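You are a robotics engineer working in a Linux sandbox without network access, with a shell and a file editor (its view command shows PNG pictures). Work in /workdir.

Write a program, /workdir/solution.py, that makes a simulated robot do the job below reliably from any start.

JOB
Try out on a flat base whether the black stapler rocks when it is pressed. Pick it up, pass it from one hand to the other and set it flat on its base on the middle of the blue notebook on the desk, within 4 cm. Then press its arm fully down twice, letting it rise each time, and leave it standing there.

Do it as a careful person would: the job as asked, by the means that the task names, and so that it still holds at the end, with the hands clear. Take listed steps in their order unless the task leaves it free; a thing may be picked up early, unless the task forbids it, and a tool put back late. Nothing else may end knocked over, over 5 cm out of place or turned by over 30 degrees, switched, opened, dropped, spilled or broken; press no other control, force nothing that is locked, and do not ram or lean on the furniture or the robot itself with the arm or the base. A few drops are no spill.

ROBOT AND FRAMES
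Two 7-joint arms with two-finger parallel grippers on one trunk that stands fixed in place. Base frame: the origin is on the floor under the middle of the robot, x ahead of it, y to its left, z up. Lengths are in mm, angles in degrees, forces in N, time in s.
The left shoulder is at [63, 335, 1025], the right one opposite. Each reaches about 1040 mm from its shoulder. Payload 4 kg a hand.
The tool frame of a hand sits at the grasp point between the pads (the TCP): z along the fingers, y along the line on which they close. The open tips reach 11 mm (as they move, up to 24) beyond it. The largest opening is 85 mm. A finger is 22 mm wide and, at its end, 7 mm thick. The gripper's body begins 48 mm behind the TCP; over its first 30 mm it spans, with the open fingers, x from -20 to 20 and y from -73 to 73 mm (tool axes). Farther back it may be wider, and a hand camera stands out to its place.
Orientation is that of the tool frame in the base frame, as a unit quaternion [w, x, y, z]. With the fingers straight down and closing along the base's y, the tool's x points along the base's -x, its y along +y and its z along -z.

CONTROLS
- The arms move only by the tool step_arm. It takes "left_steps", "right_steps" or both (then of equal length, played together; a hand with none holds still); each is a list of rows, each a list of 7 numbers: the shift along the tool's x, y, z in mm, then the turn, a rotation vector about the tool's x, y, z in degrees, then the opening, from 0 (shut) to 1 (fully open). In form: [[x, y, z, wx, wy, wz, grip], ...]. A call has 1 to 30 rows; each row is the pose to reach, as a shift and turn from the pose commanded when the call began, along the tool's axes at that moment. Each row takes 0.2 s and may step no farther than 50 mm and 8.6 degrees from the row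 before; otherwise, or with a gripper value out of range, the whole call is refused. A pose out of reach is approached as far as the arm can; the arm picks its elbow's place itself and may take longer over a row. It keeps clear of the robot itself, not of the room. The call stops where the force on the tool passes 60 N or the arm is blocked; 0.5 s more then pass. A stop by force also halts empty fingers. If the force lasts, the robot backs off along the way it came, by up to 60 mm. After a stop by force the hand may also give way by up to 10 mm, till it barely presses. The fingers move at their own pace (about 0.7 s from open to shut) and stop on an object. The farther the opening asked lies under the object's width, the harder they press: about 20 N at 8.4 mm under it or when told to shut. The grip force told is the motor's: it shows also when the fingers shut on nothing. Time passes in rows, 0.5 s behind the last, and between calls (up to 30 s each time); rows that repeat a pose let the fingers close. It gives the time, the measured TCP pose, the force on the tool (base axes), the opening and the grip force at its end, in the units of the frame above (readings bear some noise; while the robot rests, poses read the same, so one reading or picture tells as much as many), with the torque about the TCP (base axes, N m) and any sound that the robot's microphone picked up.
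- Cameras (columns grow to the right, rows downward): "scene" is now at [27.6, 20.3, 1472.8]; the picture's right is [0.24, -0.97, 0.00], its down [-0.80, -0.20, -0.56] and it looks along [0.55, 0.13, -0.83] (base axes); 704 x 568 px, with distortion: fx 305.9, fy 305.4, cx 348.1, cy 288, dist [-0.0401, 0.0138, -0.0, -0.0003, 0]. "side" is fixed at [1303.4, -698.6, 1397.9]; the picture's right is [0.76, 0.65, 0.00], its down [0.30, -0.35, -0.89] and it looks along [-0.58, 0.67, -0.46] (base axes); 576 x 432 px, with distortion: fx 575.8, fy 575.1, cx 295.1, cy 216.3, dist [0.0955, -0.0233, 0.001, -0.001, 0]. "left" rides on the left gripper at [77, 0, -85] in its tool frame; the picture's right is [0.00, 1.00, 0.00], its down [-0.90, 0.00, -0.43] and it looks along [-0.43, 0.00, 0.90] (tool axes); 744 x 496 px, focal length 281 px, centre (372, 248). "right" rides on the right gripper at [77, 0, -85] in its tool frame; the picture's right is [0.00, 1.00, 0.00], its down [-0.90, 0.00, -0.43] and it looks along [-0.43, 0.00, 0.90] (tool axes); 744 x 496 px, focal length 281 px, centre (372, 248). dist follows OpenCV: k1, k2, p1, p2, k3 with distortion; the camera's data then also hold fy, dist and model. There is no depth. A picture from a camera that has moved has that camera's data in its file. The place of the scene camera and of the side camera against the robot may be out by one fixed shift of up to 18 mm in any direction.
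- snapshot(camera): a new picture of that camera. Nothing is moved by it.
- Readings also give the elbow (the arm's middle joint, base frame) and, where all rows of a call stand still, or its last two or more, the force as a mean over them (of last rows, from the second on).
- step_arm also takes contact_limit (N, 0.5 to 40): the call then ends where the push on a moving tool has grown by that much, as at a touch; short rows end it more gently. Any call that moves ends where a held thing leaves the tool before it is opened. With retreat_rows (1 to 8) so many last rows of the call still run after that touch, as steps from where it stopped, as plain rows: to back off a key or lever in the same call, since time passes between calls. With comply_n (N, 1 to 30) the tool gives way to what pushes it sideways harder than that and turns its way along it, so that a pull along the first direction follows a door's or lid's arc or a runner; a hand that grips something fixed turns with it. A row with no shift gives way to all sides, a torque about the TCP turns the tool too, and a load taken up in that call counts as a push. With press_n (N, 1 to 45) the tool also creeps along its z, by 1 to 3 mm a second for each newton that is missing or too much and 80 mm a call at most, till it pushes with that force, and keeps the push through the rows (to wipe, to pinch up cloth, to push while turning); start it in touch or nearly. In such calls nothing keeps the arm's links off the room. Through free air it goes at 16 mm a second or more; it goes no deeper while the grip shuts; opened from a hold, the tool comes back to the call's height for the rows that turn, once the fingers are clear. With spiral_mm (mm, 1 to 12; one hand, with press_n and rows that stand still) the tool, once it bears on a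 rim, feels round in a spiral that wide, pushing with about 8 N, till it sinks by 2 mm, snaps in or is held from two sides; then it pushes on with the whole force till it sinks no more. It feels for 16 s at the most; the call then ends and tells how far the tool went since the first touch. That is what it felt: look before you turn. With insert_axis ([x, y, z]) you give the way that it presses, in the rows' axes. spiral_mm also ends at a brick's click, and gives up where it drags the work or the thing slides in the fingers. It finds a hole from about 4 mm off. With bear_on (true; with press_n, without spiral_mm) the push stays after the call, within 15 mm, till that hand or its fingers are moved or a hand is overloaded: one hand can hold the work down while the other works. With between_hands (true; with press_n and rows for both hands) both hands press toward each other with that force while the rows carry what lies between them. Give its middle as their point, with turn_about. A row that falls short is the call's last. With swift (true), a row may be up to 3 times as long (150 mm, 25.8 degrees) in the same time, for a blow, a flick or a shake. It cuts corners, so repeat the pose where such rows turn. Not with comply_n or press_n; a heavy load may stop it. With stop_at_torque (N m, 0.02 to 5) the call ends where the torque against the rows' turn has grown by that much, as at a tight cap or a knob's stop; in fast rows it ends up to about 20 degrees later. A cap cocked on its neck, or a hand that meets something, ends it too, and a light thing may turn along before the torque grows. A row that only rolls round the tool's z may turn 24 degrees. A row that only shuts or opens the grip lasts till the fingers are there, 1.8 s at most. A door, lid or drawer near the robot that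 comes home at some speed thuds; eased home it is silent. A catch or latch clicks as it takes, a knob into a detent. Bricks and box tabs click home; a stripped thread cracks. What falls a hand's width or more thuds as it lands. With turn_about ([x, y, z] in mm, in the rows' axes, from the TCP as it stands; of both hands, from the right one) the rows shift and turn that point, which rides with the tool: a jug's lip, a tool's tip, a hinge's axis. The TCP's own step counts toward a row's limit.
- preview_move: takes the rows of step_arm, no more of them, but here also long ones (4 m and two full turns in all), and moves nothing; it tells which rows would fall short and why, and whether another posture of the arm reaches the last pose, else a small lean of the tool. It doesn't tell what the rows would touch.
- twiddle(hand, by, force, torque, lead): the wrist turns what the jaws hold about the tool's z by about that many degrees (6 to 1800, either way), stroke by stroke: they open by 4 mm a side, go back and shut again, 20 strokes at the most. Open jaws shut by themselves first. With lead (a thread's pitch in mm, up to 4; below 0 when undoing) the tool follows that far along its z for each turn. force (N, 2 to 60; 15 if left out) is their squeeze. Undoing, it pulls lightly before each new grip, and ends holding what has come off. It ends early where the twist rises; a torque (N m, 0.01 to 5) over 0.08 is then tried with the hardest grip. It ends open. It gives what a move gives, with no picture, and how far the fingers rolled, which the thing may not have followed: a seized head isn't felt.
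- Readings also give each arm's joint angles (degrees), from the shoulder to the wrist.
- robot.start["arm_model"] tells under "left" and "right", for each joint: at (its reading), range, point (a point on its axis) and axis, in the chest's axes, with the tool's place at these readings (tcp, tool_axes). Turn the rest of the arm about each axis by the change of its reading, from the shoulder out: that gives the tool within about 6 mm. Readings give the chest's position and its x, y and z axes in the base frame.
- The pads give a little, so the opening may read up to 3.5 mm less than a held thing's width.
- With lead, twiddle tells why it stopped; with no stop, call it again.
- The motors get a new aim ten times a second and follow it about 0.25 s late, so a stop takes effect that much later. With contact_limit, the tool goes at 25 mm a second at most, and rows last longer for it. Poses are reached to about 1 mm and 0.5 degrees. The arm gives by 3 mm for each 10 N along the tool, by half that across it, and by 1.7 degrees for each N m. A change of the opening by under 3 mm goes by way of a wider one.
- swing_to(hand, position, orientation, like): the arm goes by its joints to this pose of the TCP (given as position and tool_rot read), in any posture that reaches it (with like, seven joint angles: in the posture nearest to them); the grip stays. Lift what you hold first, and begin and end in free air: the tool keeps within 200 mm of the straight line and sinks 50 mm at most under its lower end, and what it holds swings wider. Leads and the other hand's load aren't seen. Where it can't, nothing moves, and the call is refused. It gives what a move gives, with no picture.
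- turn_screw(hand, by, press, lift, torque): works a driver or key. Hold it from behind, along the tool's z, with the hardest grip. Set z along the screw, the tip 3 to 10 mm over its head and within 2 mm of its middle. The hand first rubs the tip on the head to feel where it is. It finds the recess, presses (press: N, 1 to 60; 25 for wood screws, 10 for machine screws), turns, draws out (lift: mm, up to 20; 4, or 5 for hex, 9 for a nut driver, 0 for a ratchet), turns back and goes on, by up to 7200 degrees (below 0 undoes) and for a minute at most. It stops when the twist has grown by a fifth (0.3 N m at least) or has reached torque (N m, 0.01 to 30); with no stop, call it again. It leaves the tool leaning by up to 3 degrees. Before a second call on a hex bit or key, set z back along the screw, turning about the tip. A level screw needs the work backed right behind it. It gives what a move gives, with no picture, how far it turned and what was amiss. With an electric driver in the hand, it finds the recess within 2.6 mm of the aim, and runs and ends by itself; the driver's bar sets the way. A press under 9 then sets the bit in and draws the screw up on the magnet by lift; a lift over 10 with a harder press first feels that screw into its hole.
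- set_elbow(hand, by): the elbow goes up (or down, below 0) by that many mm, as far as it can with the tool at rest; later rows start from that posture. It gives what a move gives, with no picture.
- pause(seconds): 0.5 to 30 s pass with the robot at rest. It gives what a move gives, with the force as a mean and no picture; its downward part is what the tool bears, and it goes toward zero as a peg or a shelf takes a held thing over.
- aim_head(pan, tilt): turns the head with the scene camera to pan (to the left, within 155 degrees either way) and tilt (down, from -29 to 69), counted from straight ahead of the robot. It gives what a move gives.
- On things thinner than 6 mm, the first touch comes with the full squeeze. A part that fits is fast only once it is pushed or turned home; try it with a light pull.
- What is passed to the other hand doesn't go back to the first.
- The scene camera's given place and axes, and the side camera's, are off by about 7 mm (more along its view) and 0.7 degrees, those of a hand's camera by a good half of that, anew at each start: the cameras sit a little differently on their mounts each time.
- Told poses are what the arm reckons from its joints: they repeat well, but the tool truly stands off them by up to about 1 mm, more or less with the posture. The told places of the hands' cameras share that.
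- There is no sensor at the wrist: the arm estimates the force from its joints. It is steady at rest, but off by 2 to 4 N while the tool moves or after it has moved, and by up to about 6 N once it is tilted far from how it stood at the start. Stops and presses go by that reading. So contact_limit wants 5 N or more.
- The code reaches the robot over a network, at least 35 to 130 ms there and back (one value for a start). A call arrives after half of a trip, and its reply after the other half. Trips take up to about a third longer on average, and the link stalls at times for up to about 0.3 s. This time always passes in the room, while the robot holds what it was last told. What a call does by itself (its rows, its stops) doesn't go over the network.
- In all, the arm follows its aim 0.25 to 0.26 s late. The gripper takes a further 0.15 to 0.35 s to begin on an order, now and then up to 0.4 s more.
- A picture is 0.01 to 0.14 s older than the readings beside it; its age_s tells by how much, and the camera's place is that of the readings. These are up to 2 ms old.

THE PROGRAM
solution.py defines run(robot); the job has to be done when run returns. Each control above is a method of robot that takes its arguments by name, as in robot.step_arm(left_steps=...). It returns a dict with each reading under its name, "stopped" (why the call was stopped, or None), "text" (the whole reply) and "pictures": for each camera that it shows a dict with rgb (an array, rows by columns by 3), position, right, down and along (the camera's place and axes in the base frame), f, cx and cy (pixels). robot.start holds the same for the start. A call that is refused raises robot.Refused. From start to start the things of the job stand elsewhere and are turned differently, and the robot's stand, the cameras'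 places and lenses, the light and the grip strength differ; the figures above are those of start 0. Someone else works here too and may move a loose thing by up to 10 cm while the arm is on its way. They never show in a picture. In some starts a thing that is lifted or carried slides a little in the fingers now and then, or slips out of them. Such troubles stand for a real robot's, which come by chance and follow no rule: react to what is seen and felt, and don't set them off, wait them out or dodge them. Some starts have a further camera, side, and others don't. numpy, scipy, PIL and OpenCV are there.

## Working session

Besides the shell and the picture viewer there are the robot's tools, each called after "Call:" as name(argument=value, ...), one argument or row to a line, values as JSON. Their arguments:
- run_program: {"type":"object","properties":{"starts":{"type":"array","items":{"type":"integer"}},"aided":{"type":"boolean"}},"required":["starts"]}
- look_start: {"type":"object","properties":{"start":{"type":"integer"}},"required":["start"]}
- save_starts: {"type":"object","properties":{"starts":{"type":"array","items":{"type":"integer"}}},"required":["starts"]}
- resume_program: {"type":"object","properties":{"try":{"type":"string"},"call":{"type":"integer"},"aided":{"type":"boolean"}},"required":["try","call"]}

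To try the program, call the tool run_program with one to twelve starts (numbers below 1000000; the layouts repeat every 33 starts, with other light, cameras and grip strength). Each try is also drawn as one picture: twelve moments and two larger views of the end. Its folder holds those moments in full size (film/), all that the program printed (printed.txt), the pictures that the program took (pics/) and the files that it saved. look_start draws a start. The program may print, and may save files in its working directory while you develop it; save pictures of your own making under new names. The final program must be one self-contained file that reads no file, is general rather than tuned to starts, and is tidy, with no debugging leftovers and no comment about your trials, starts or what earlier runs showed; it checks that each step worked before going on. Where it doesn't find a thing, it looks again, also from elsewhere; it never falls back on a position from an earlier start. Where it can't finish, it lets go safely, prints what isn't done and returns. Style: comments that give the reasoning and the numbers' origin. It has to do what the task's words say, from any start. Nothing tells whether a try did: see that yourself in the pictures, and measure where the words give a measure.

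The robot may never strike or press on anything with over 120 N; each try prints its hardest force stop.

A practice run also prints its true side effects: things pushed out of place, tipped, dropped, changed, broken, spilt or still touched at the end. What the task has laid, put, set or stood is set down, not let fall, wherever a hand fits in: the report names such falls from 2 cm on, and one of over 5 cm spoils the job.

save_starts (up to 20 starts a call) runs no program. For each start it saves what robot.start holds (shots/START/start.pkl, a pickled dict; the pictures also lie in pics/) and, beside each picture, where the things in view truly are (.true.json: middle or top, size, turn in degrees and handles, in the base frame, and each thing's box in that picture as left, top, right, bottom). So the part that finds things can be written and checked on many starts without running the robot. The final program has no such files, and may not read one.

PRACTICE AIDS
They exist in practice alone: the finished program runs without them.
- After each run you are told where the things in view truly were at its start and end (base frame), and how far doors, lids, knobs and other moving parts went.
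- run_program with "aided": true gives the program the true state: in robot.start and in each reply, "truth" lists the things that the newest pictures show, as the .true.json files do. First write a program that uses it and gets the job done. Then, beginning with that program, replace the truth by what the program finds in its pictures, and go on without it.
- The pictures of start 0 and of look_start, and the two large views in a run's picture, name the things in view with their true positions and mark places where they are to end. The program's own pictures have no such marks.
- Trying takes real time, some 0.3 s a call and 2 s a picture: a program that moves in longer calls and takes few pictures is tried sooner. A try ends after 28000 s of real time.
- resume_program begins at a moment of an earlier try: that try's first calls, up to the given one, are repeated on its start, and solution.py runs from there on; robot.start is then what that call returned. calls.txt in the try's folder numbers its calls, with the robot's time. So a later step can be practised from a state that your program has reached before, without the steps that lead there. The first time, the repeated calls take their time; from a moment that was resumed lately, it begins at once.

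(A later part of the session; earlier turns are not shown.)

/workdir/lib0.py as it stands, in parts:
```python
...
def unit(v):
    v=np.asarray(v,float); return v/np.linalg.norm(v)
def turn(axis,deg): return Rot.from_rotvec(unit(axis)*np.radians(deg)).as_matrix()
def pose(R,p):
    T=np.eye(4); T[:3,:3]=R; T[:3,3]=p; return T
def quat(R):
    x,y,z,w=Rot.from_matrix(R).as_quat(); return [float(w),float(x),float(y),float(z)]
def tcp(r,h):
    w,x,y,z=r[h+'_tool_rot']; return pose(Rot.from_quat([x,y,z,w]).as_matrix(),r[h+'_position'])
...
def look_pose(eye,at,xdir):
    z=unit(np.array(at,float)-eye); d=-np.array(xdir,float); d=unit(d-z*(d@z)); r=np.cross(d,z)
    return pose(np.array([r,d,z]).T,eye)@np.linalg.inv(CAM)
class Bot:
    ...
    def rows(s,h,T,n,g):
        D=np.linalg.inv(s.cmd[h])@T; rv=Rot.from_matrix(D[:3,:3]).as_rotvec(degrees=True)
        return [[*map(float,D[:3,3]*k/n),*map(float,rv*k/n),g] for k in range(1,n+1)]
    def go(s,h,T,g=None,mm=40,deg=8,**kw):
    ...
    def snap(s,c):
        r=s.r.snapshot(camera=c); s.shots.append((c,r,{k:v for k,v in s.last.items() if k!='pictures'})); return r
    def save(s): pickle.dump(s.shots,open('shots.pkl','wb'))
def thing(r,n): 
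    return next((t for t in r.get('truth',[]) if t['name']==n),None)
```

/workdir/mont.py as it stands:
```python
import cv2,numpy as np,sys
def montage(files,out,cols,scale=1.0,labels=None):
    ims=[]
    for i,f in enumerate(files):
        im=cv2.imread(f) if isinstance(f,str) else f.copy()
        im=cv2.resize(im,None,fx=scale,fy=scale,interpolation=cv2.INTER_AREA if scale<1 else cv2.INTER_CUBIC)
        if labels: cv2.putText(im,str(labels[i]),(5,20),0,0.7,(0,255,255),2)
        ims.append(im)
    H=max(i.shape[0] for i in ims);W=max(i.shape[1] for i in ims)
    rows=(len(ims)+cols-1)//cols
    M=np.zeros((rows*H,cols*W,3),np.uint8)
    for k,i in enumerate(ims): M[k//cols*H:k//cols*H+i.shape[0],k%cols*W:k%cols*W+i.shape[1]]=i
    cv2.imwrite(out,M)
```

View /workdir/viz/m.png

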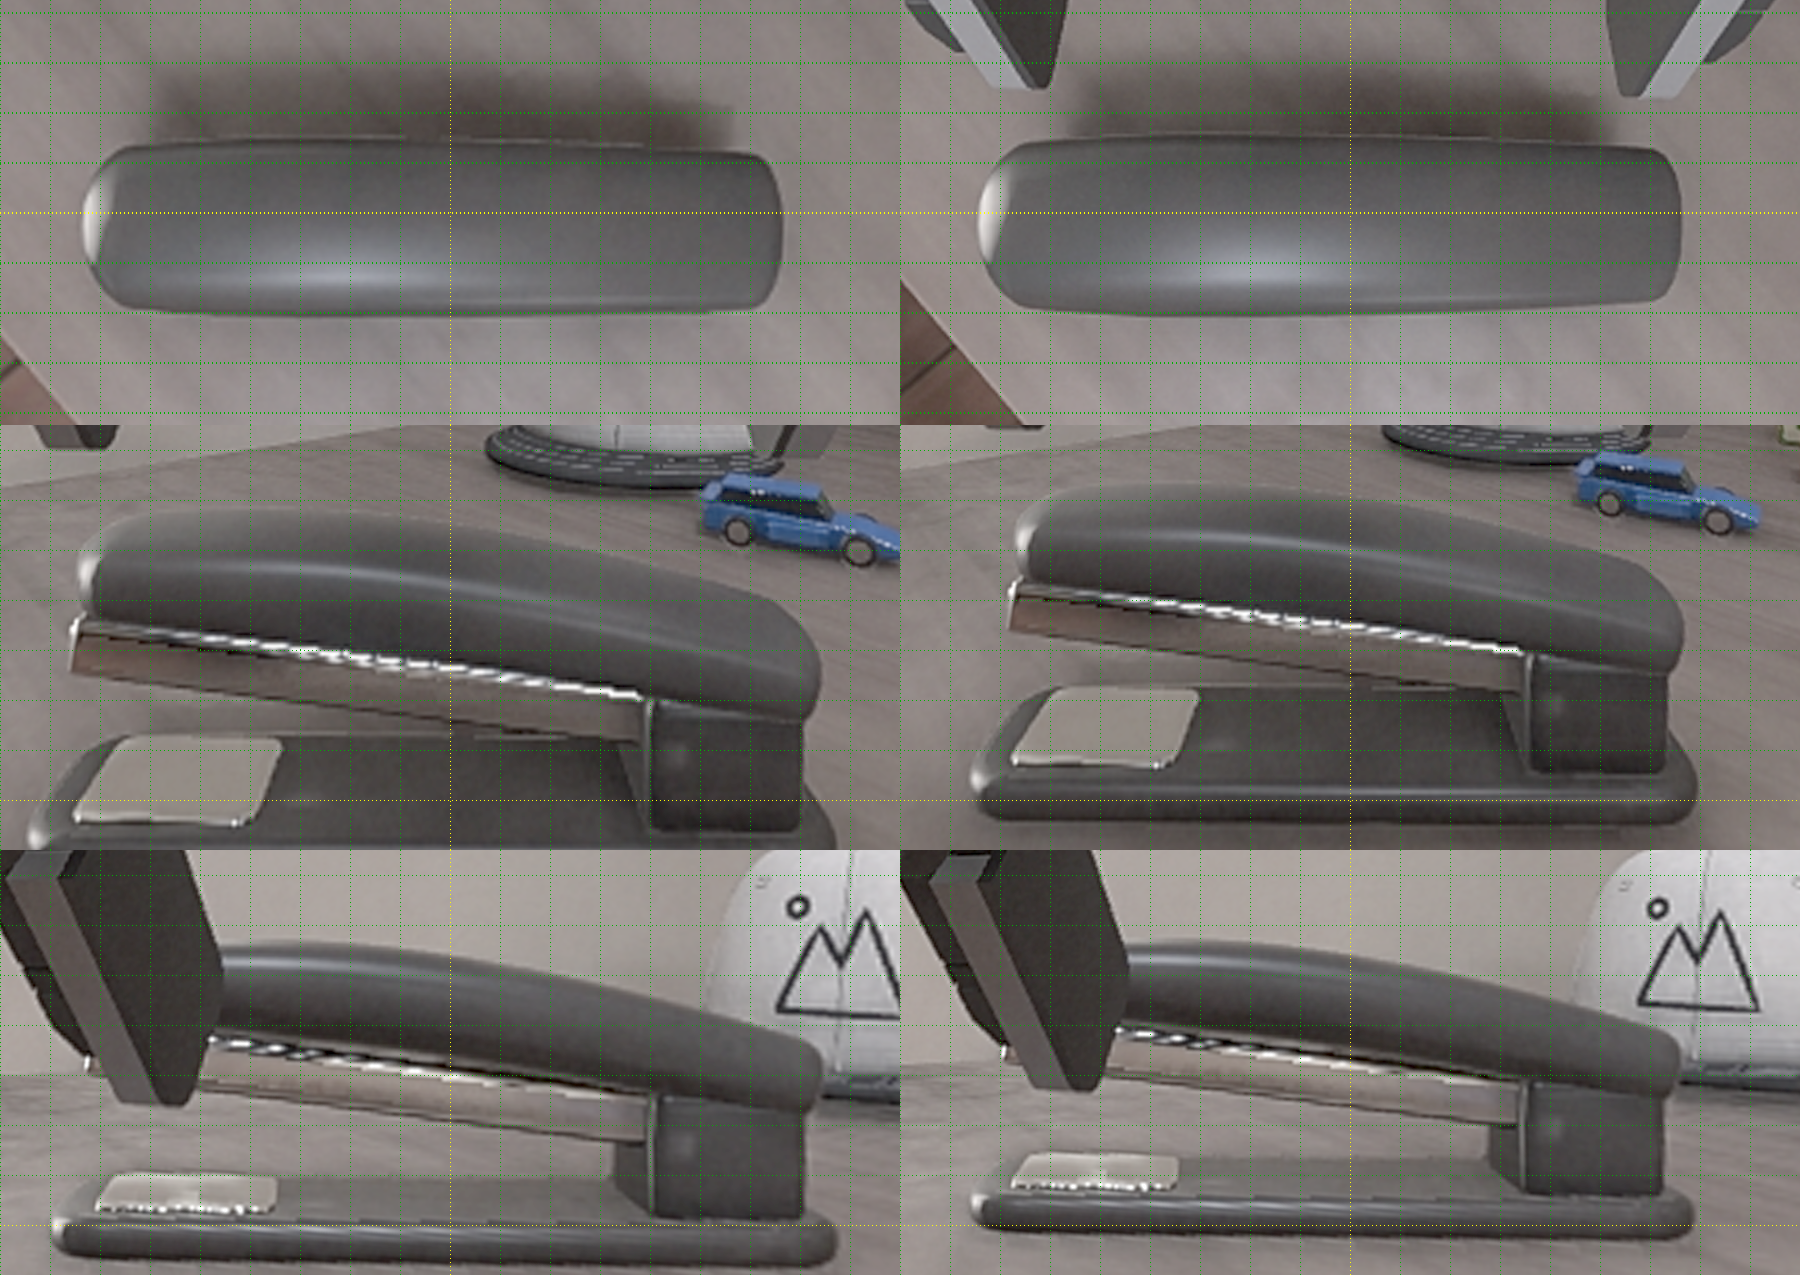

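```bash
cd /workdir; cat > a2.py <<'E'
import pickle,numpy as np,cv2,json,glob
from mont import *
def proj(p,P):
    d=P-p['position']; z=d@p['along']; x=(d@p['right'])/z; y=(d@p['down'])/z
    if 'dist' in p:
        k=p['dist']; r=x*x+y*y; g=1+k[0]*r+k[1]*r*r; x,y=x*g,y*g
    return np.stack([p['cx']+p['f']*x,p['cy']+p.get('fy',p['f'])*y],-1)
ims=[];ss=[0,8,9,18,20,24,30,32]
for s in range(33):
    d=pickle.load(open(f'shots/{s}/start.pkl','rb'))
    print(s,np.round(d['left_joint angles']).astype(int),np.round(d['left_elbow']).astype(int),np.round(d['right_joint angles']).astype(int))
    if s==8:
        T={}
        for f in glob.glob(f'shots/{s}/pics/*.true.json'):
            for t in json.load(open(f))['things']: T[t['name'],str(t['centre'])]=t.get('size')
        print(T)
    if s in ss:
        p=d['pictures']['scene']
        y,x=np.meshgrid(np.arange(900,-900,-2.),np.arange(1300,400,-2.))
        uv=proj(p,np.stack([x,y,0*x+760],-1)).astype(np.float32)
        im=cv2.remap(p['rgb'][...,::-1],uv[...,0],uv[...,1],cv2.INTER_LINEAR)
        im[::50,::5]=(0,255,0); im[::5,::50]=(0,255,0); im[:,450]=(0,255,255); im[250]=(0,255,255)
        ims.append(im)
montage(ims,'viz/m.png',2,0.9,ss)
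E
python3 a2.py
```

```text
0 [  32   26   60   94  -24   74 -147] [ 226  237 1400] [ 43  20  -3  86   1  74 134]
1 [111 -30  80  91  30  94 150] [ 144  519 1391] [ 39  19  -5  89   2  73 135]
2 [ -52    6   -3   95    0   79 -131] [  80  365 1444] [-16  30 -52  79  23  82 144]
3 [  0  18 -37  82  11  83 144] [ 188  337 1426] [-10  32 -47  81  24  77 142]
4 [ -1  18 -37  84  11  81 144] [ 188  339 1425] [ -8  18 -43  84  12  83 144]
5 [-38  38 -65  83  34  81 152] [ 255  492 1361] [ -1  33 -40  75  21  79 141]
6 [-42  27 -70  92  26  79 149] [ 192  463 1402] [-14  30 -51  79  23  82 144]
7 [-17  25 -42  89  18  73 152] [ 226  387 1407] [-10  32 -48  81  24  77 141]
8 [-35  35 -76  88  34  84 138] [ 248  474 1373] [-12  30 -48  77  22  83 144]
{('stapler', '[545.0, 176.0, 776.0]'): [150.0, 38.0, 32.0], ('notebook', '[828.0, -157.0, 766.0]'): [155.0, 210.0, 13.0], ('stapler arm', '[546.0, 176.0, 801.0]'): None, ('toy car', '[700.0, 290.0, 773.0]'): [72.0, 28.0, 18.0], ('rear wheel', '[693.0, 310.0, 766.0]'): None, ('front wheel', '[707.0, 270.0, 766.0]'): None, ('coin', '[700.0, 150.0, 761.0]'): [24.0, 24.0, 2.0], ('tumbler', '[730.0, -370.0, 806.0]'): [80.0, 78.0, 92.0], ('eraser', '[685.0, 60.0, 766.0]'): [62.0, 22.0, 12.0], ('pencil', '[760.0, -10.0, 764.0]'): [172.0, 8.0, 8.0], ('letter block', '[810.0, 250.0, 777.0]'): [34.0, 34.0, 34.0], ('coin', '[780.0, 150.0, 761.0]'): [24.0, 24.0, 2.0], ('lid', '[830.0, -470.0, 970.0]'): [32.0, 32.0, 13.0], ('baseball cap', '[791.0, 436.0, 811.0]'): [165.0, 237.0, 102.0], ('coin', '[790.0, 95.0, 761.0]'): [24.0, 24.0, 2.0]}
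9 [  8  24 -33  84  13  77 138] [ 224  313 1412] [-40  40 -83  92  40  84 134]
10 [-38  27 -86  88  26  90 133] [ 197  452 1404] [-11  29 -47  78  21  82 145]
11 [  37   33   64   87  -30   79 -151] [ 255  195 1373] [ -1  32 -40  73  20  82 143]
12 [  19   25   53   87  -20   78 -145] [ 236  277 1404] [ 46  18   2  75  -1  87 136]
13 [ -4  12 -32  89   7  81 152] [ 146  343 1437] [-18  30 -55  81  25  82 143]
14 [-26  32 -48  82  24  76 156] [ 255  432 1384] [-31  33 -70  87  31  82 140]
15 [  37   34   64   87  -30   78 -151] [ 255  195 1372] [ 13  20 -25  77   8  85 143]
16 [  29   34   59   82  -29   80 -150] [ 273  222 1371] [  6  22 -34  80  12  82 139]
17 [ -2   9 -25  87   4  84 157] [ 125  338 1440] [  9  34 -31  68  17  82 142]
18 [  32   24   59   81  -21   86 -153] [ 218  243 1405] [ 22  24 -18  77   7  80 141]
19 [ -5  20 -25  82   8  80 160] [ 200  348 1421] [ -5  18 -42  84  12  83 143]
20 [ -36   24   25   78  -10   80 -119] [ 195  437 1409] [ 18  23 -22  77   8  82 141]
21 [  0  15 -32  84   8  83 148] [ 166  337 1432] [-13  17 -48  88  13  81 145]
22 [  13   16   33   91   -9   76 -159] [ 176  310 1429] [ 42  18  -3  81   1  81 135]
23 [-11  30 -48  77  22  82 144] [ 261  376 1391] [-23  32 -63  82  29  82 140]
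24 [   5   16   31   89   -8   77 -153] [ 179  327 1428] [ 38  18  -7  88   2  75 135]
25 [ 13  21 -25  77   9  84 142] [ 204  303 1419] [-32  34 -70  90  33  79 139]
26 [ -5  18 -22  84   7  78 163] [ 190  347 1425] [-25  33 -65  84  30  81 140]
27 [ -2  20 -41  84  13  81 142] [ 198  343 1422] [-28  29 -64  82  26  85 145]
28 [-45  32 -78  93  32  81 143] [ 208  490 1385] [-10  18 -48  81  13  87 143]
29 [-20  23 -42  91  16  72 155] [ 209  390 1414] [  0  17 -35  79  10  87 145]
30 [-14  22 -55  87  18  80 137] [ 208  374 1416] [  0  20 -38  86  13  78 141]
31 [ 14  22 -25  79   9  82 141] [ 210  300 1417] [-35  34 -77  84  33  88 139]
32 [  9  35 -32  68  18  82 141] [ 295  301 1373] [  33   31   56   83  -26   80 -156]
```

View /workdir/viz/m.png

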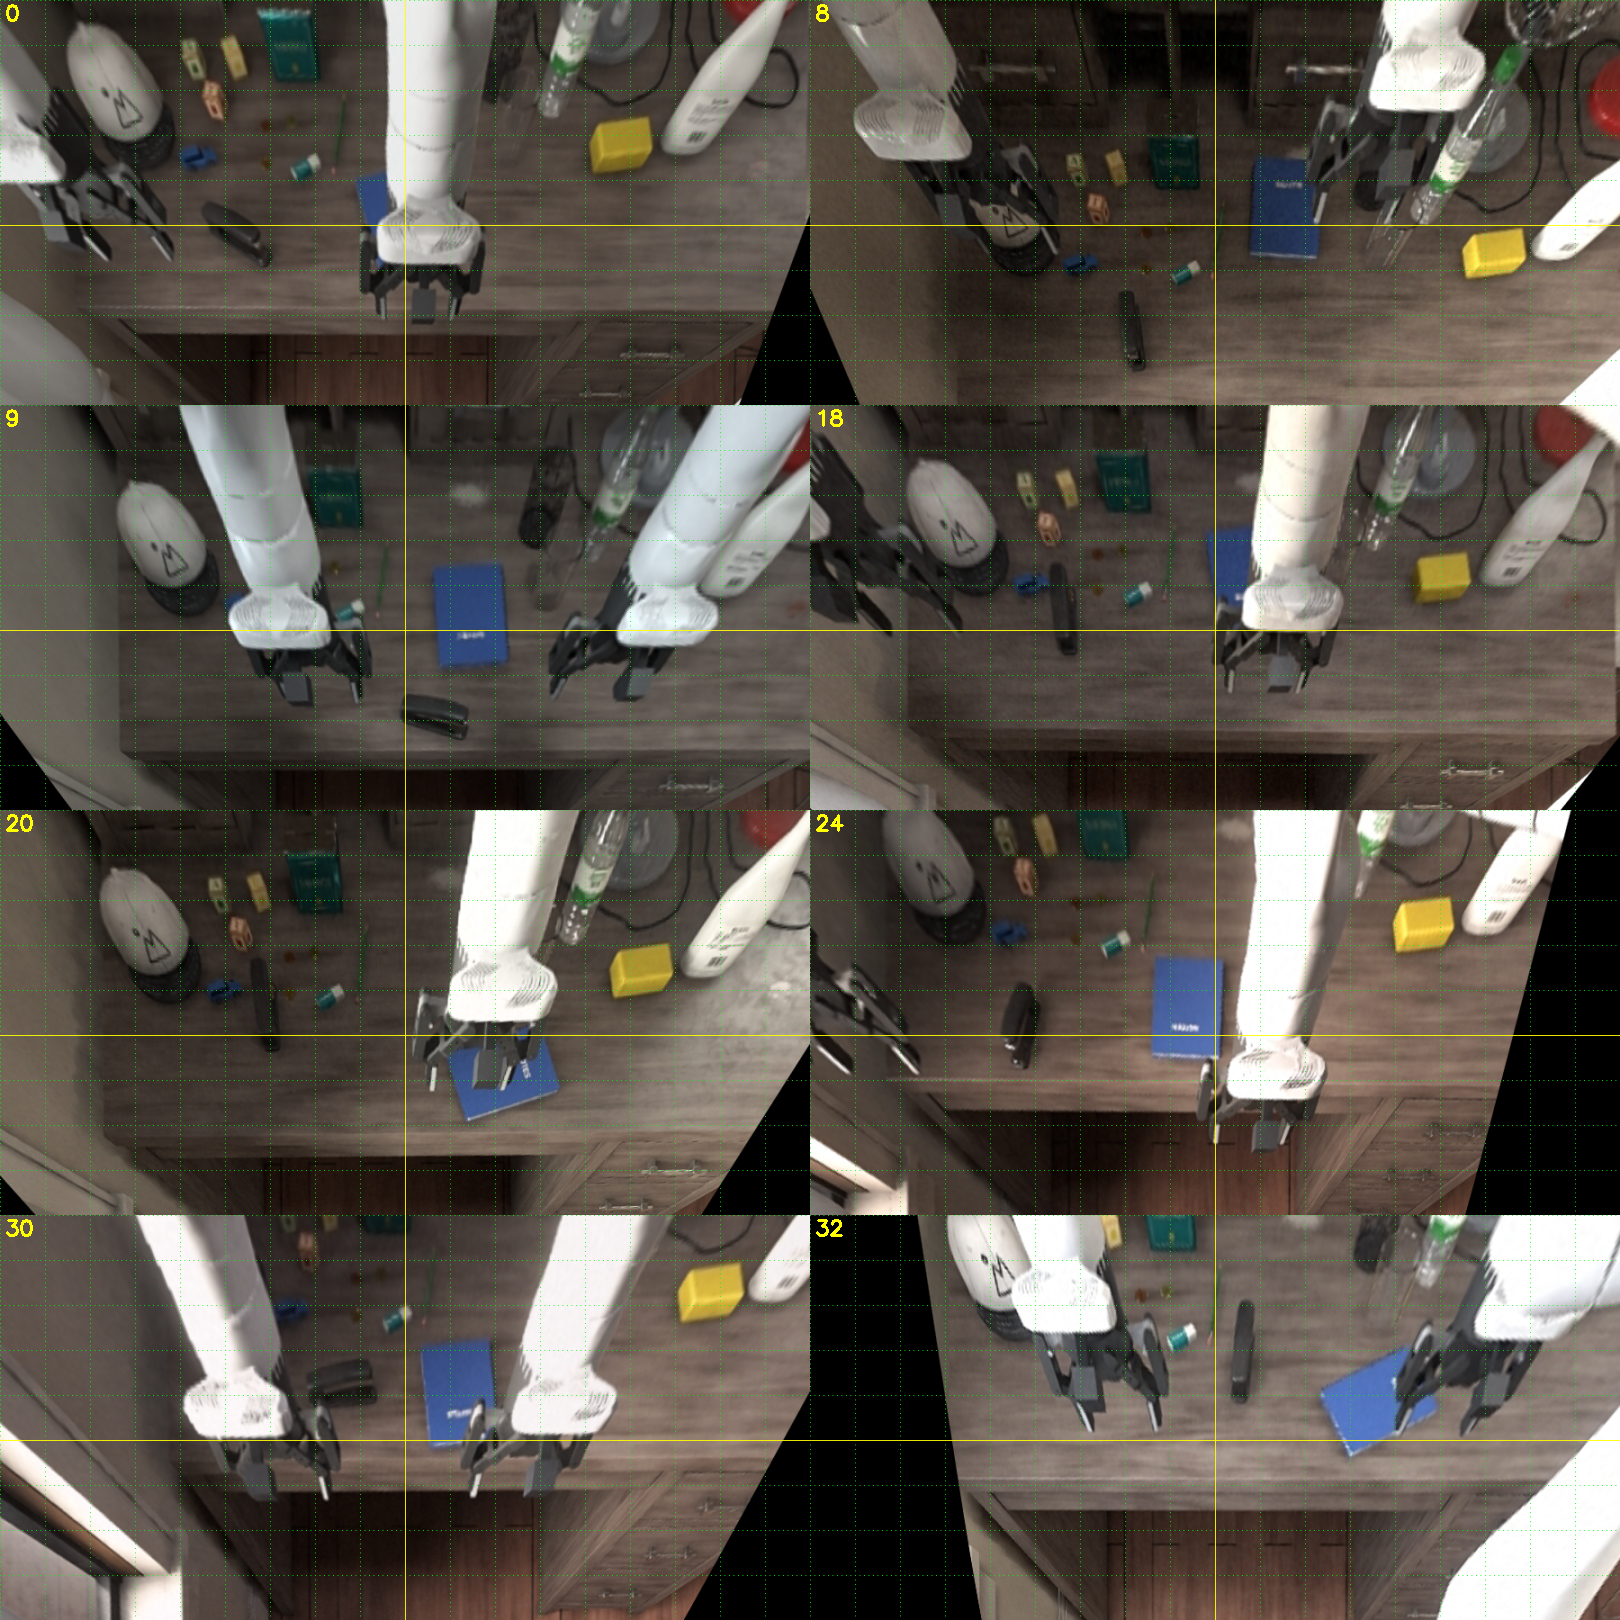

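```bash
cd /workdir; cat >> lib0.py <<'E'
def tool_R(az,lean,roll=0):
    # az: heading of camera side; lean>0: hand leans away from the camera side (camera on top)
    return turn([0,0,1],az)@turn([1,0,0],roll)@turn([0,1,0],-lean)@np.diag([1.,-1,-1])
E
cat > ex2.py <<'E'
def run(robot):
    b=Bot(robot)
    def sw(h,T,like):
        r=robot.swing_to(hand=h,position=[float(x) for x in T[:3,3]],orientation=quat(T[:3,:3]),like=like); b.last=r; b.cmd[h]=T
        print('swing',r['time'],r['stopped'],r[h+'_position'],r[h+'_joint angles'],r[h+'_elbow'],r['text'][:200])
    sw('right',pose(tool_R(0,30),[550,-300,1100]),[0,20,0,70,0,60,0])
    sw('left',pose(tool_R(0,30),[550,300,1100]),[0,20,0,70,0,60,0])
    b.snap('left'); b.snap('right'); robot.aim_head(pan=0,tilt=40); b.snap('scene')
    b.go('right',pose(tool_R(0,0),[520,-120,1000]))
    for az in (0,90):
      b.go('right',pose(tool_R(az,0),[520,-120,1000]))
      for z in (1040,1160):
        b.go('left',look_pose(np.array([520,130,z]),[520,-120,z-100],[0,0,1]))
        for g in ((1,0.4,0) if az==90 and z<1100 else (0.4,)):
            b.go('right',b.cmd['right'],g); b.go('right',b.cmd['right'],g)
            b.snap('left')
    b.go('left',pose(tool_R(-90,45),[600,150,900]),0.4)
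    b.go('right',pose(tool_R(90,50),[600,-150,900]),0.8)
    for azl,ll in ((-90,45),(-90,25),(-90,10),(0,0),(90,0),(90,-15)):
        b.go('left',pose(tool_R(azl,ll),[600,35,900]))
        if azl==0: continue
        for lr in (45,60):
            b.go('right',pose(tool_R(90,lr),[600,-125,900]))
            T=pose(tool_R(90,lr),[600,25,900])
            print('  PREVIEW',azl,ll,lr,'row k: gap 160-5k',robot.preview_move(right_steps=b.rows('right',T,30,0.8))['text'][:330])
    b.save()
E
cat lib0.py ex2.py > solution.py
```

```text
(no output)
```

Call:
run_program(
  starts=[30],
  aided=true,
)

```text
start 30: the program ran to its end; ended at 74 s after 59 calls; force stops 0; side effects: none; picture: runs/004_start30/film.png
truly, at the start (base frame, mm): stapler middle [872.0, 131.0, 776.0], turned 94.0 degrees; notebook middle [873.0, -127.0, 766.0], turned 95.0 degrees; stapler arm middle [872.0, 132.0, 801.0], turned to -0.0 degrees (shut 0.0, open 9.0)
truly, at the end (base frame, mm): stapler middle [872.0, 131.0, 776.0], turned 94.0 degrees; notebook middle [873.0, -127.0, 766.0], turned 95.0 degrees; stapler arm middle [872.0, 132.0, 801.0], turned to -0.0 degrees (shut 0.0, open 9.0)
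truly, parts that move: stapler arm turns from 0 (shut) to 9 (open) degrees: -0 at the start, -0 to -0 on the way, -0 at the end
.2, 0.2, -0.7] [0.08, -0.06, 0.05] w 34.3 0.1 [-2.4, 49.4, -38.4, 74.2, 6.1, 53.3, 64.4] []
go right t 57.3 [ 600. -125.  900.] err [-0.4  0.7  0.6] 0.3 None F [1.1, 1.3, 0.6] [-0.4, -0.1, 0.01] w 68.0 0.1 [-32.8, 65.1, -67.2, 83.2, 16.2, 49.3, 72.6] []
  PREVIEW -90 25 45 row k: gap 160-5k every row is in reach
go right t 58.3 [ 600. -125.  900.] err [-0.7  0.8  0.9] 0.4 None F [2.1, 1.4, 0.8] [-0.45, -0.03, 0.32] w 68.0 0.0 [-39.1, 76.8, -73.9, 84.1, 12.8, 47.5, 81.9] []
  PREVIEW -90 25 60 row k: gap 160-5k every row is in reach
go left t 60.1 [600.  35. 900.] err [0.2 0.8 0.2] 0.1 None F [-2.0, -1.2, 0.0] [0.24, -0.26, 0.22] w 34.3 0.2 [10.5, 48.7, -29.0, 65.5, 14.0, 65.1, 54.9] []
go right t 61.2 [ 600. -125.  900.] err [0.1 1.2 0.4] 0.4 None F [0.6, 0.4, 1.7] [-0.45, -0.09, 0.21] w 68.0 0.0 [-32.6, 65.1, -67.0, 83.0, 15.8, 49.4, 73.0] []
  PREVIEW -90 10 45 row k: gap 160-5k every row is in reach
go right t 62.3 [ 600. -125.  900.] err [-0.6  1.4  0.5] 0.4 None F [1.6, 1.4, 0.8] [-0.43, -0.08, 0.28] w 68.0 0.1 [-39.0, 76.7, -73.7, 84.0, 12.5, 47.5, 82.3] []
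  PREVIEW -90 10 60 row k: gap 160-5k every row is in reach
go left t 65.3 [600.  35. 900.] err [ 0.3 -0.1  0.5] 0.4 None F [-2.1, -1.5, 1.6] [0.09, -0.24, -0.02] w 34.3 0.2 [27.5, 48.8, -2.4, 58.4, 1.9, 73.0, -29.9] []
go left t 68.3 [600.  35. 900.] err [0.9 0.4 1. ] 0.2 None F [-0.4, -3.1, 1.9] [0.58, -0.17, 0.05] w 34.3 0.1 [36.4, 48.9, 18.2, 59.3, -14.1, 73.7, -110.3] []
go right t 69.4 [ 600. -125.  900.] err [0.3 0.4 0.2] 0.4 None F [1.5, 1.4, 1.9] [-0.54, 0.02, 0.24] w 68.0 0.0 [-32.7, 65.1, -66.8, 82.9, 15.4, 49.5, 73.4] []
  PREVIEW 90 0 45 row k: gap 160-5k every row is in reach
go right t 70.5 [ 600. -125.  900.] err [0.2 0.7 0.7] 0.6 None F [1.8, 2.1, 0.2] [-0.44, -0.25, 0.35] w 68.0 0.0 [-38.9, 76.6, -73.5, 83.7, 12.1, 47.8, 82.7] []
  PREVIEW 90 0 60 row k: gap 160-5k every row is in reach
go left t 71.5 [600.  35. 900.] err [-0.2  0.3  0. ] 0.3 None F [-1.3, 0.9, -0.1] [-0.08, 0.02, 0.08] w 34.3 0.1 [27.1, 44.4, 10.8, 69.7, -24.2, 63.6, -99.2] []
go right t 72.6 [ 600. -125.  900.] err [-0.3  0.3  0. ] 0.1 None F [0.9, 0.5, 1.1] [-0.29, -0.06, 0.1] w 68.0 0.1 [-32.6, 64.6, -66.4, 83.2, 15.2, 49.2, 73.3] []
  PREVIEW 90 -15 45 row k: gap 160-5k every row is in reach
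go right t 73.7 [ 600. -125.  900.] err [0.  1.2 0.8] 0.4 None F [2.5, 2.1, 2.0] [-0.59, -0.08, 0.3] w 68.0 0.0 [-39.1, 77.1, -74.2, 83.9, 13.1, 47.7, 81.7] []
  PREVIEW 90 -15 60 row k: gap 160-5k every row is in reach
```

```bash
cd /workdir; grep -v PREVIEW runs/004_start30/printed.txt | head -14 | cut -c1-220; cat > a3.py <<'E'
import pickle,numpy as np,cv2
from lib0 import *
from mont import *
sh=pickle.load(open('runs/004_start30/shots.pkl','rb'))
montage([r['pictures'][c]['rgb'][...,::-1] for c,r,l in sh],'viz/m.png',3,0.8,list(range(len(sh))))
E
python3 a3.py
```

```text
swing 8.4 None [550.1, -300.0, 1100.0] [-16.2, 5.3, -23.1, 99.3, 7.1, 46.1, -9.6] [92.9, -346.0, 1443.9] time: 8.4
left_position: [431.3, 159.1, 1054.1]
left_tool_rot: [0.0, 0.0, 1.0, 0.0]
left_ft_force: [-2.7, -1.4, 1.2]
left_moment: [0.28, -0.44, 0.03]
left_width: 85.2
left_gripper_force: 0.1
left_join
swing 16.6 None [550.0, 300.0, 1100.1] [-17.3, 5.5, -24.2, 98.9, 7.2, 46.6, -9.7] [94.1, 347.1, 1443.9] time: 16.6
left_position: [550.0, 300.0, 1100.1]
left_tool_rot: [0.001, 0.966, -0.001, 0.257]
left_ft_force: [-0.9, -3.4, 1.9]
left_moment: [0.43, 0.09, 0.25]
left_width: 85.2
```

View /workdir/viz/m.png

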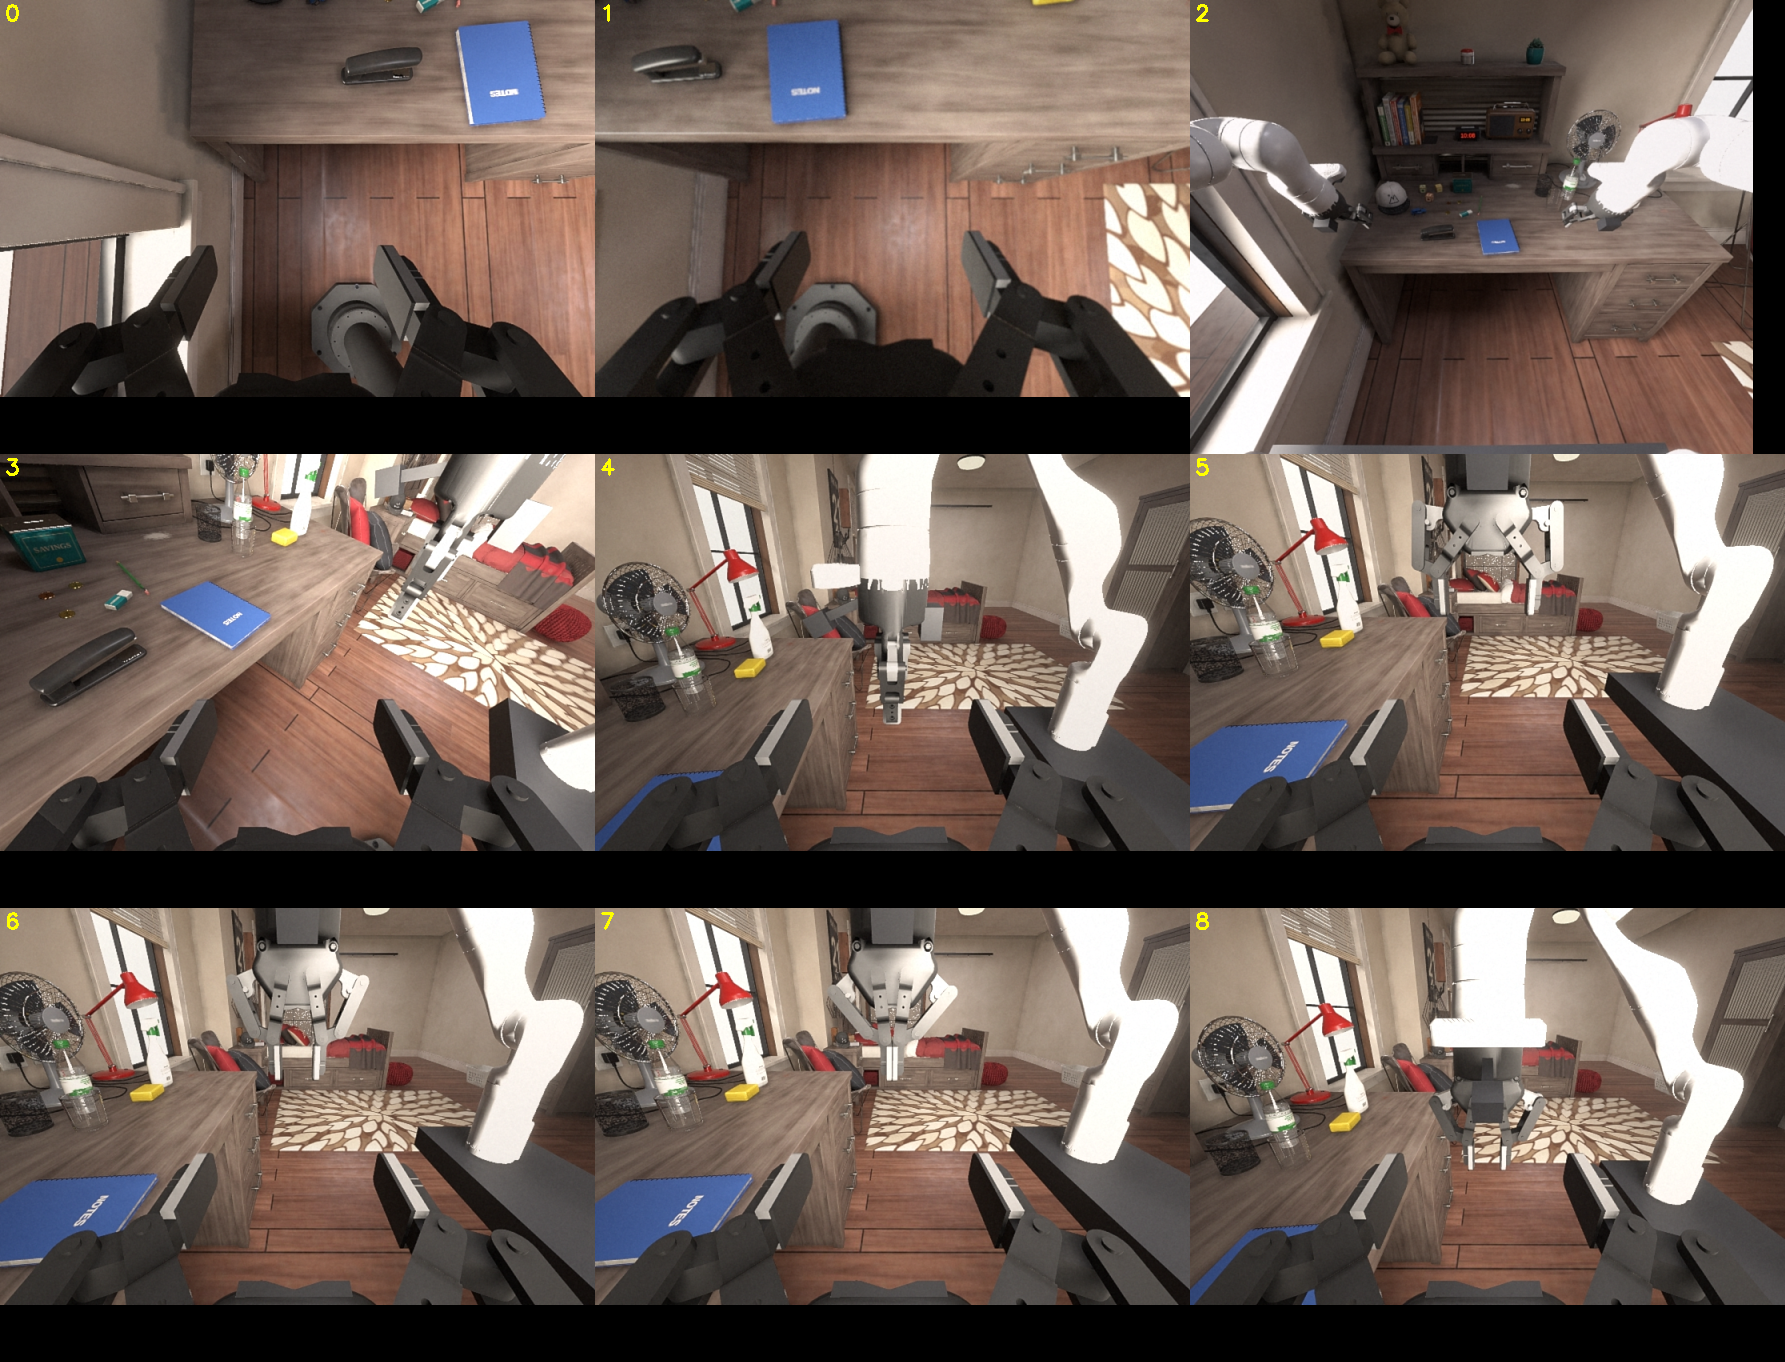

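```bash
cd /workdir; cat > a3.py <<'E'
import pickle,numpy as np,cv2
from lib0 import *
from mont import *
sh=pickle.load(open('runs/004_start30/shots.pkl','rb'))
def proj(p,P):
    d=P-p['position']; z=d@p['along']; return np.stack([p['cx']+p['f']*(d@p['right'])/z,p['cy']+p['f']*(d@p['down'])/z],-1)
ims=[]
for i,ax,off in ((3,0,0),(4,0,0),(8,1,85),(5,1,10),(6,1,10),(7,1,10)):
    c,r,l=sh[i]; p=r['pictures'][c]; S=tcp(l,'right')
    u,v=np.meshgrid(np.arange(-100,140,0.4),np.arange(-220,40,0.4))
    P=np.stack([u,0*u+off,v] if ax==0 else [0*u+off,u,v],-1)@S[:3,:3].T+S[:3,3]
    uv=proj(p,P).astype(np.float32)
    im=cv2.remap(p['rgb'][...,::-1],uv[...,0],uv[...,1],cv2.INTER_CUBIC)
    im[::50,::4]=(0,200,0); im[::4,::50]=(0,200,0); im[550,::2]=(0,255,255); im[::2,250]=(0,255,255)
    ims.append(im); print(l['right_width'])
montage(ims,'viz/m.png',3)
E
python3 a3.py
```

```text
34.0
34.0
34.0
85.2
34.0
0.0
```

View /workdir/viz/m.png

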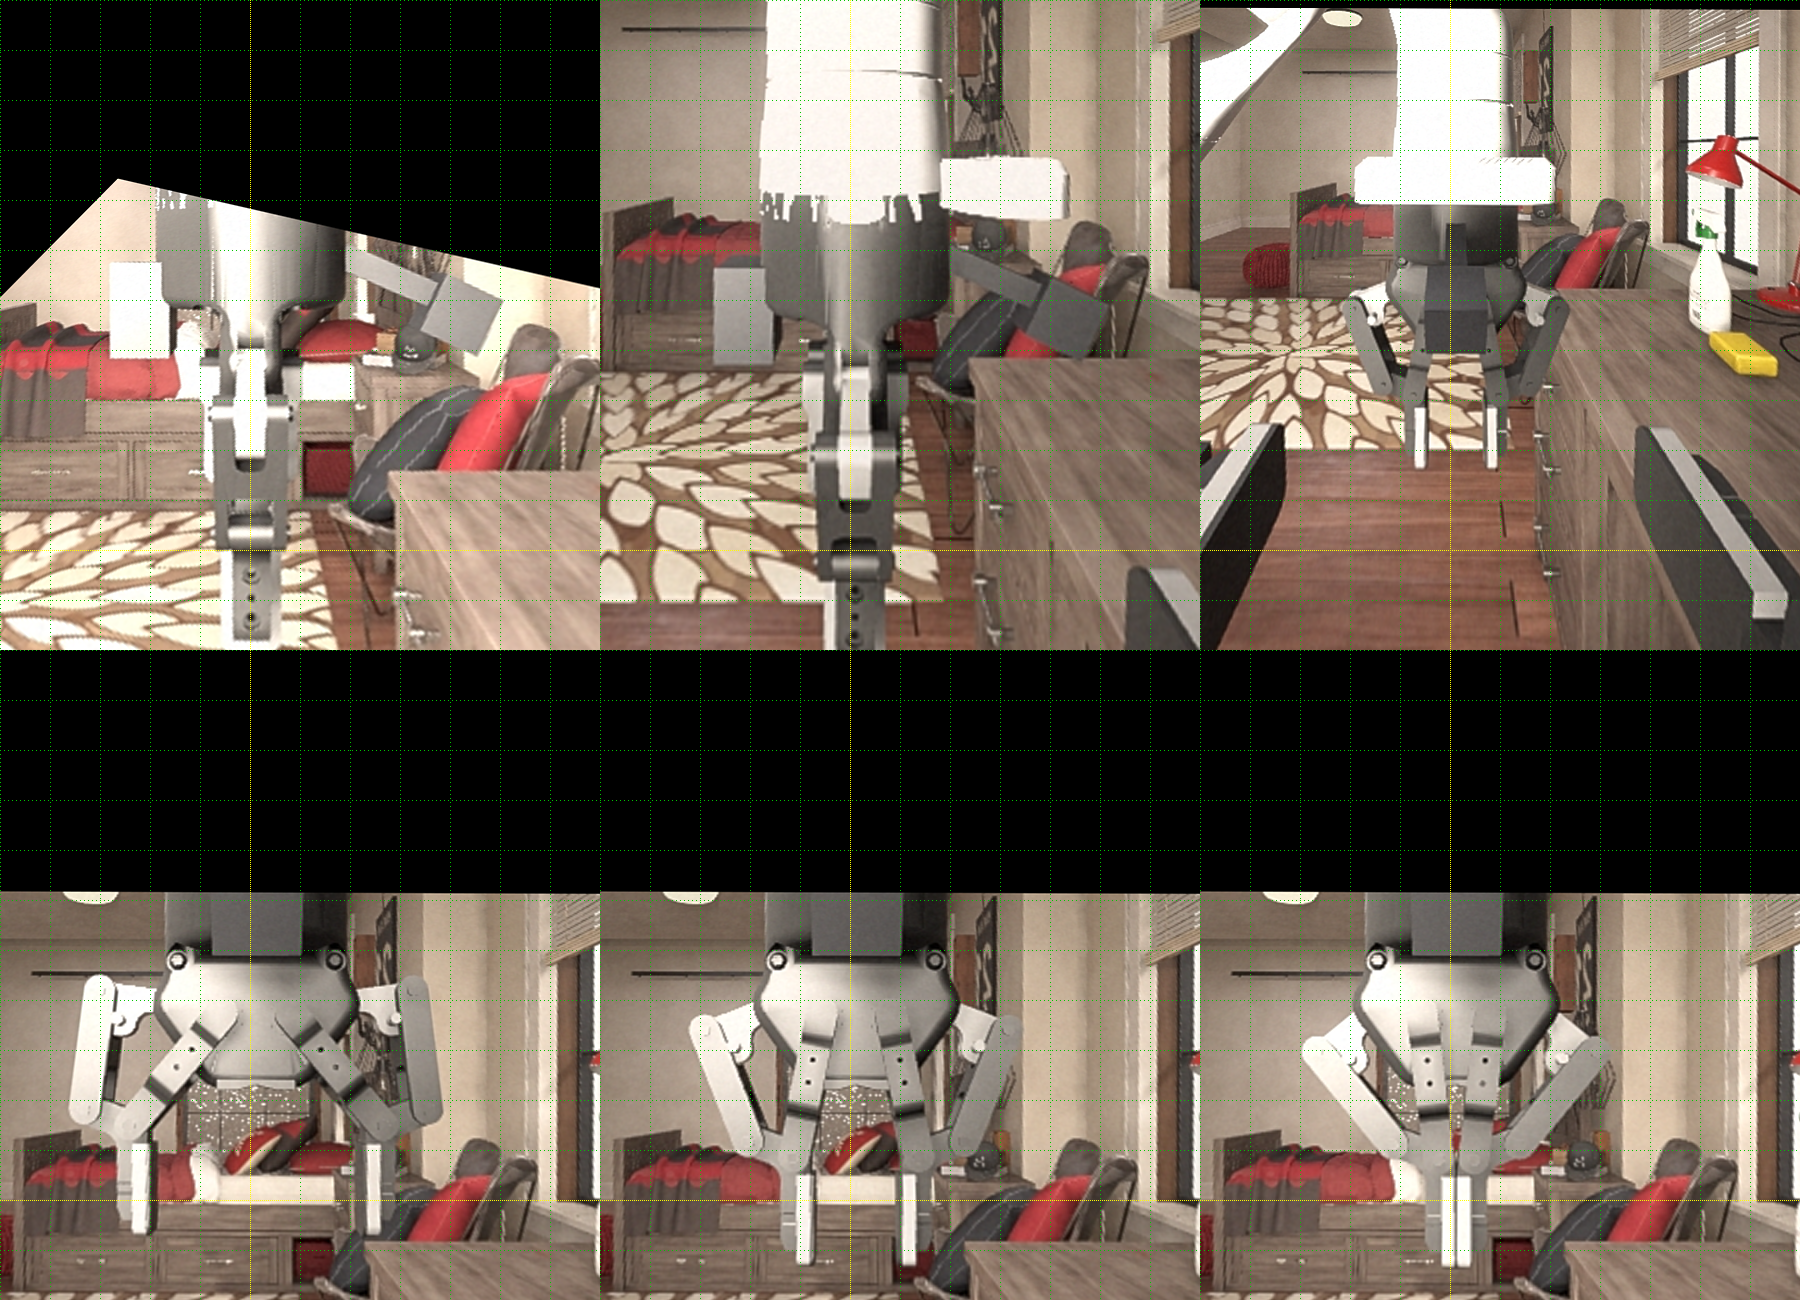

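```bash
cd /workdir; cat >> lib0.py <<'E'
def true_pose(r):
    st=thing(r,'stapler'); a=thing(r,'stapler arm')
    if st is None: return None
    if st['tilt']==0 or a is None:
        R=turn([0,0,1],st['yaw'])
    else:
        y=-unit(a['axis']); d=np.array(a['pivot'])-st['centre']; d=unit(d-y*(d@y))
        x=turn(y,np.degrees(np.arctan2(8,58.5)))@d; R=np.array([x,y,np.cross(x,y)]).T
    return pose(R,np.array(st['centre'])-R[:,2]*16)
def grasp(end,s,h,lean,inside=True,roll=0):
    R=tool_R((180 if end>0 else 0) if inside else (0 if end>0 else 180), lean if inside else -lean)
    return pose(turn([1,0,0],roll)@R,[end*s,0,h])
def up(T,d): T=T.copy(); T[2,3]+=d; return T
def back(T,d): T=T.copy(); T[:3,3]-=T[:3,2]*d; return T
def show(D): return np.round(D[:3,3],1),np.round(Rot.from_matrix(D[:3,:3]).as_rotvec(degrees=True),1)
E
cat > ex3.py <<'E'
def run(robot):
    b=Bot(robot)
    def sw(h,T,like):
        r=robot.swing_to(hand=h,position=[float(x) for x in T[:3,3]],orientation=quat(T[:3,:3]),like=like); b.last=r; b.cmd[h]=T
    sw('right',pose(tool_R(0,45),[500,-300,1100]),[0,20,0,70,0,60,0])
    sw('left',pose(tool_R(0,30),[550,300,1100]),[0,20,0,70,0,60,0])
    b.snap('right')
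    h='left'
    for end,s,z,lean,inside,roll in [(1,35,38,30,True,0),(1,35,38,10,True,15),(1,35,36,10,True,30),(1,50,28,10,True,25),(-1,35,46,10,False,0),(-1,35,46,0,False,15),(-1,35,44,0,False,30),(-1,50,46,0,False,0),(1,30,25,0,True,0)]:
        S=true_pose(b.last); G=grasp(end,s,z,lean,inside,-roll)
        b.go(h,back(S@G,70),0.9)
        S=true_pose(b.last); T=S@G
        b.go(h,back(T,70),0.9)
        b.go(h,T,mm=15); b.go(h,T,0.0)
        print('## GRASP',end,s,z,lean,inside,roll,'w',b.last[h+'_width'],b.last[h+'_gripper_force'],'closed',*show(np.linalg.inv(S)@true_pose(b.last)),b.last[h+'_ft_force'])
        b.go(h,up(T,50),mm=10); b.last=robot.pause(seconds=2)
        print('##   lifted',b.last[h+'_width'],*show(np.linalg.inv(up(S,50))@true_pose(b.last)),thing(b.last,'stapler arm')['now'],b.last[h+'_ft_force'],b.last[h+'_moment'])
        b.snap('right')
        b.go(h,up(T,2),mm=10); b.go(h,up(T,2),0.9); b.go(h,back(T,70))
    S=true_pose(b.last); T=S@grasp(1,-45,57+24,0,True)
    b.go(h,up(T,40),0.0); b.go(h,up(T,40),0.0)
    for d in range(4,-36,-2):
        r=b.go(h,up(T,d)); print('## press',d,round(r[h+'_position'][2]-T[2,3],1),r[h+'_ft_force'],thing(r,'stapler arm')['now'],thing(r,'stapler')['tilt'],[l for l in r['text'].split('\n') if 'sound' in l or 'click' in l])
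        if abs(r[h+'_ft_force'][2])>42: break
    b.go(h,up(T,60))
    b.save()
E
cat lib0.py ex3.py > solution.py
```

```text
(no output)
```

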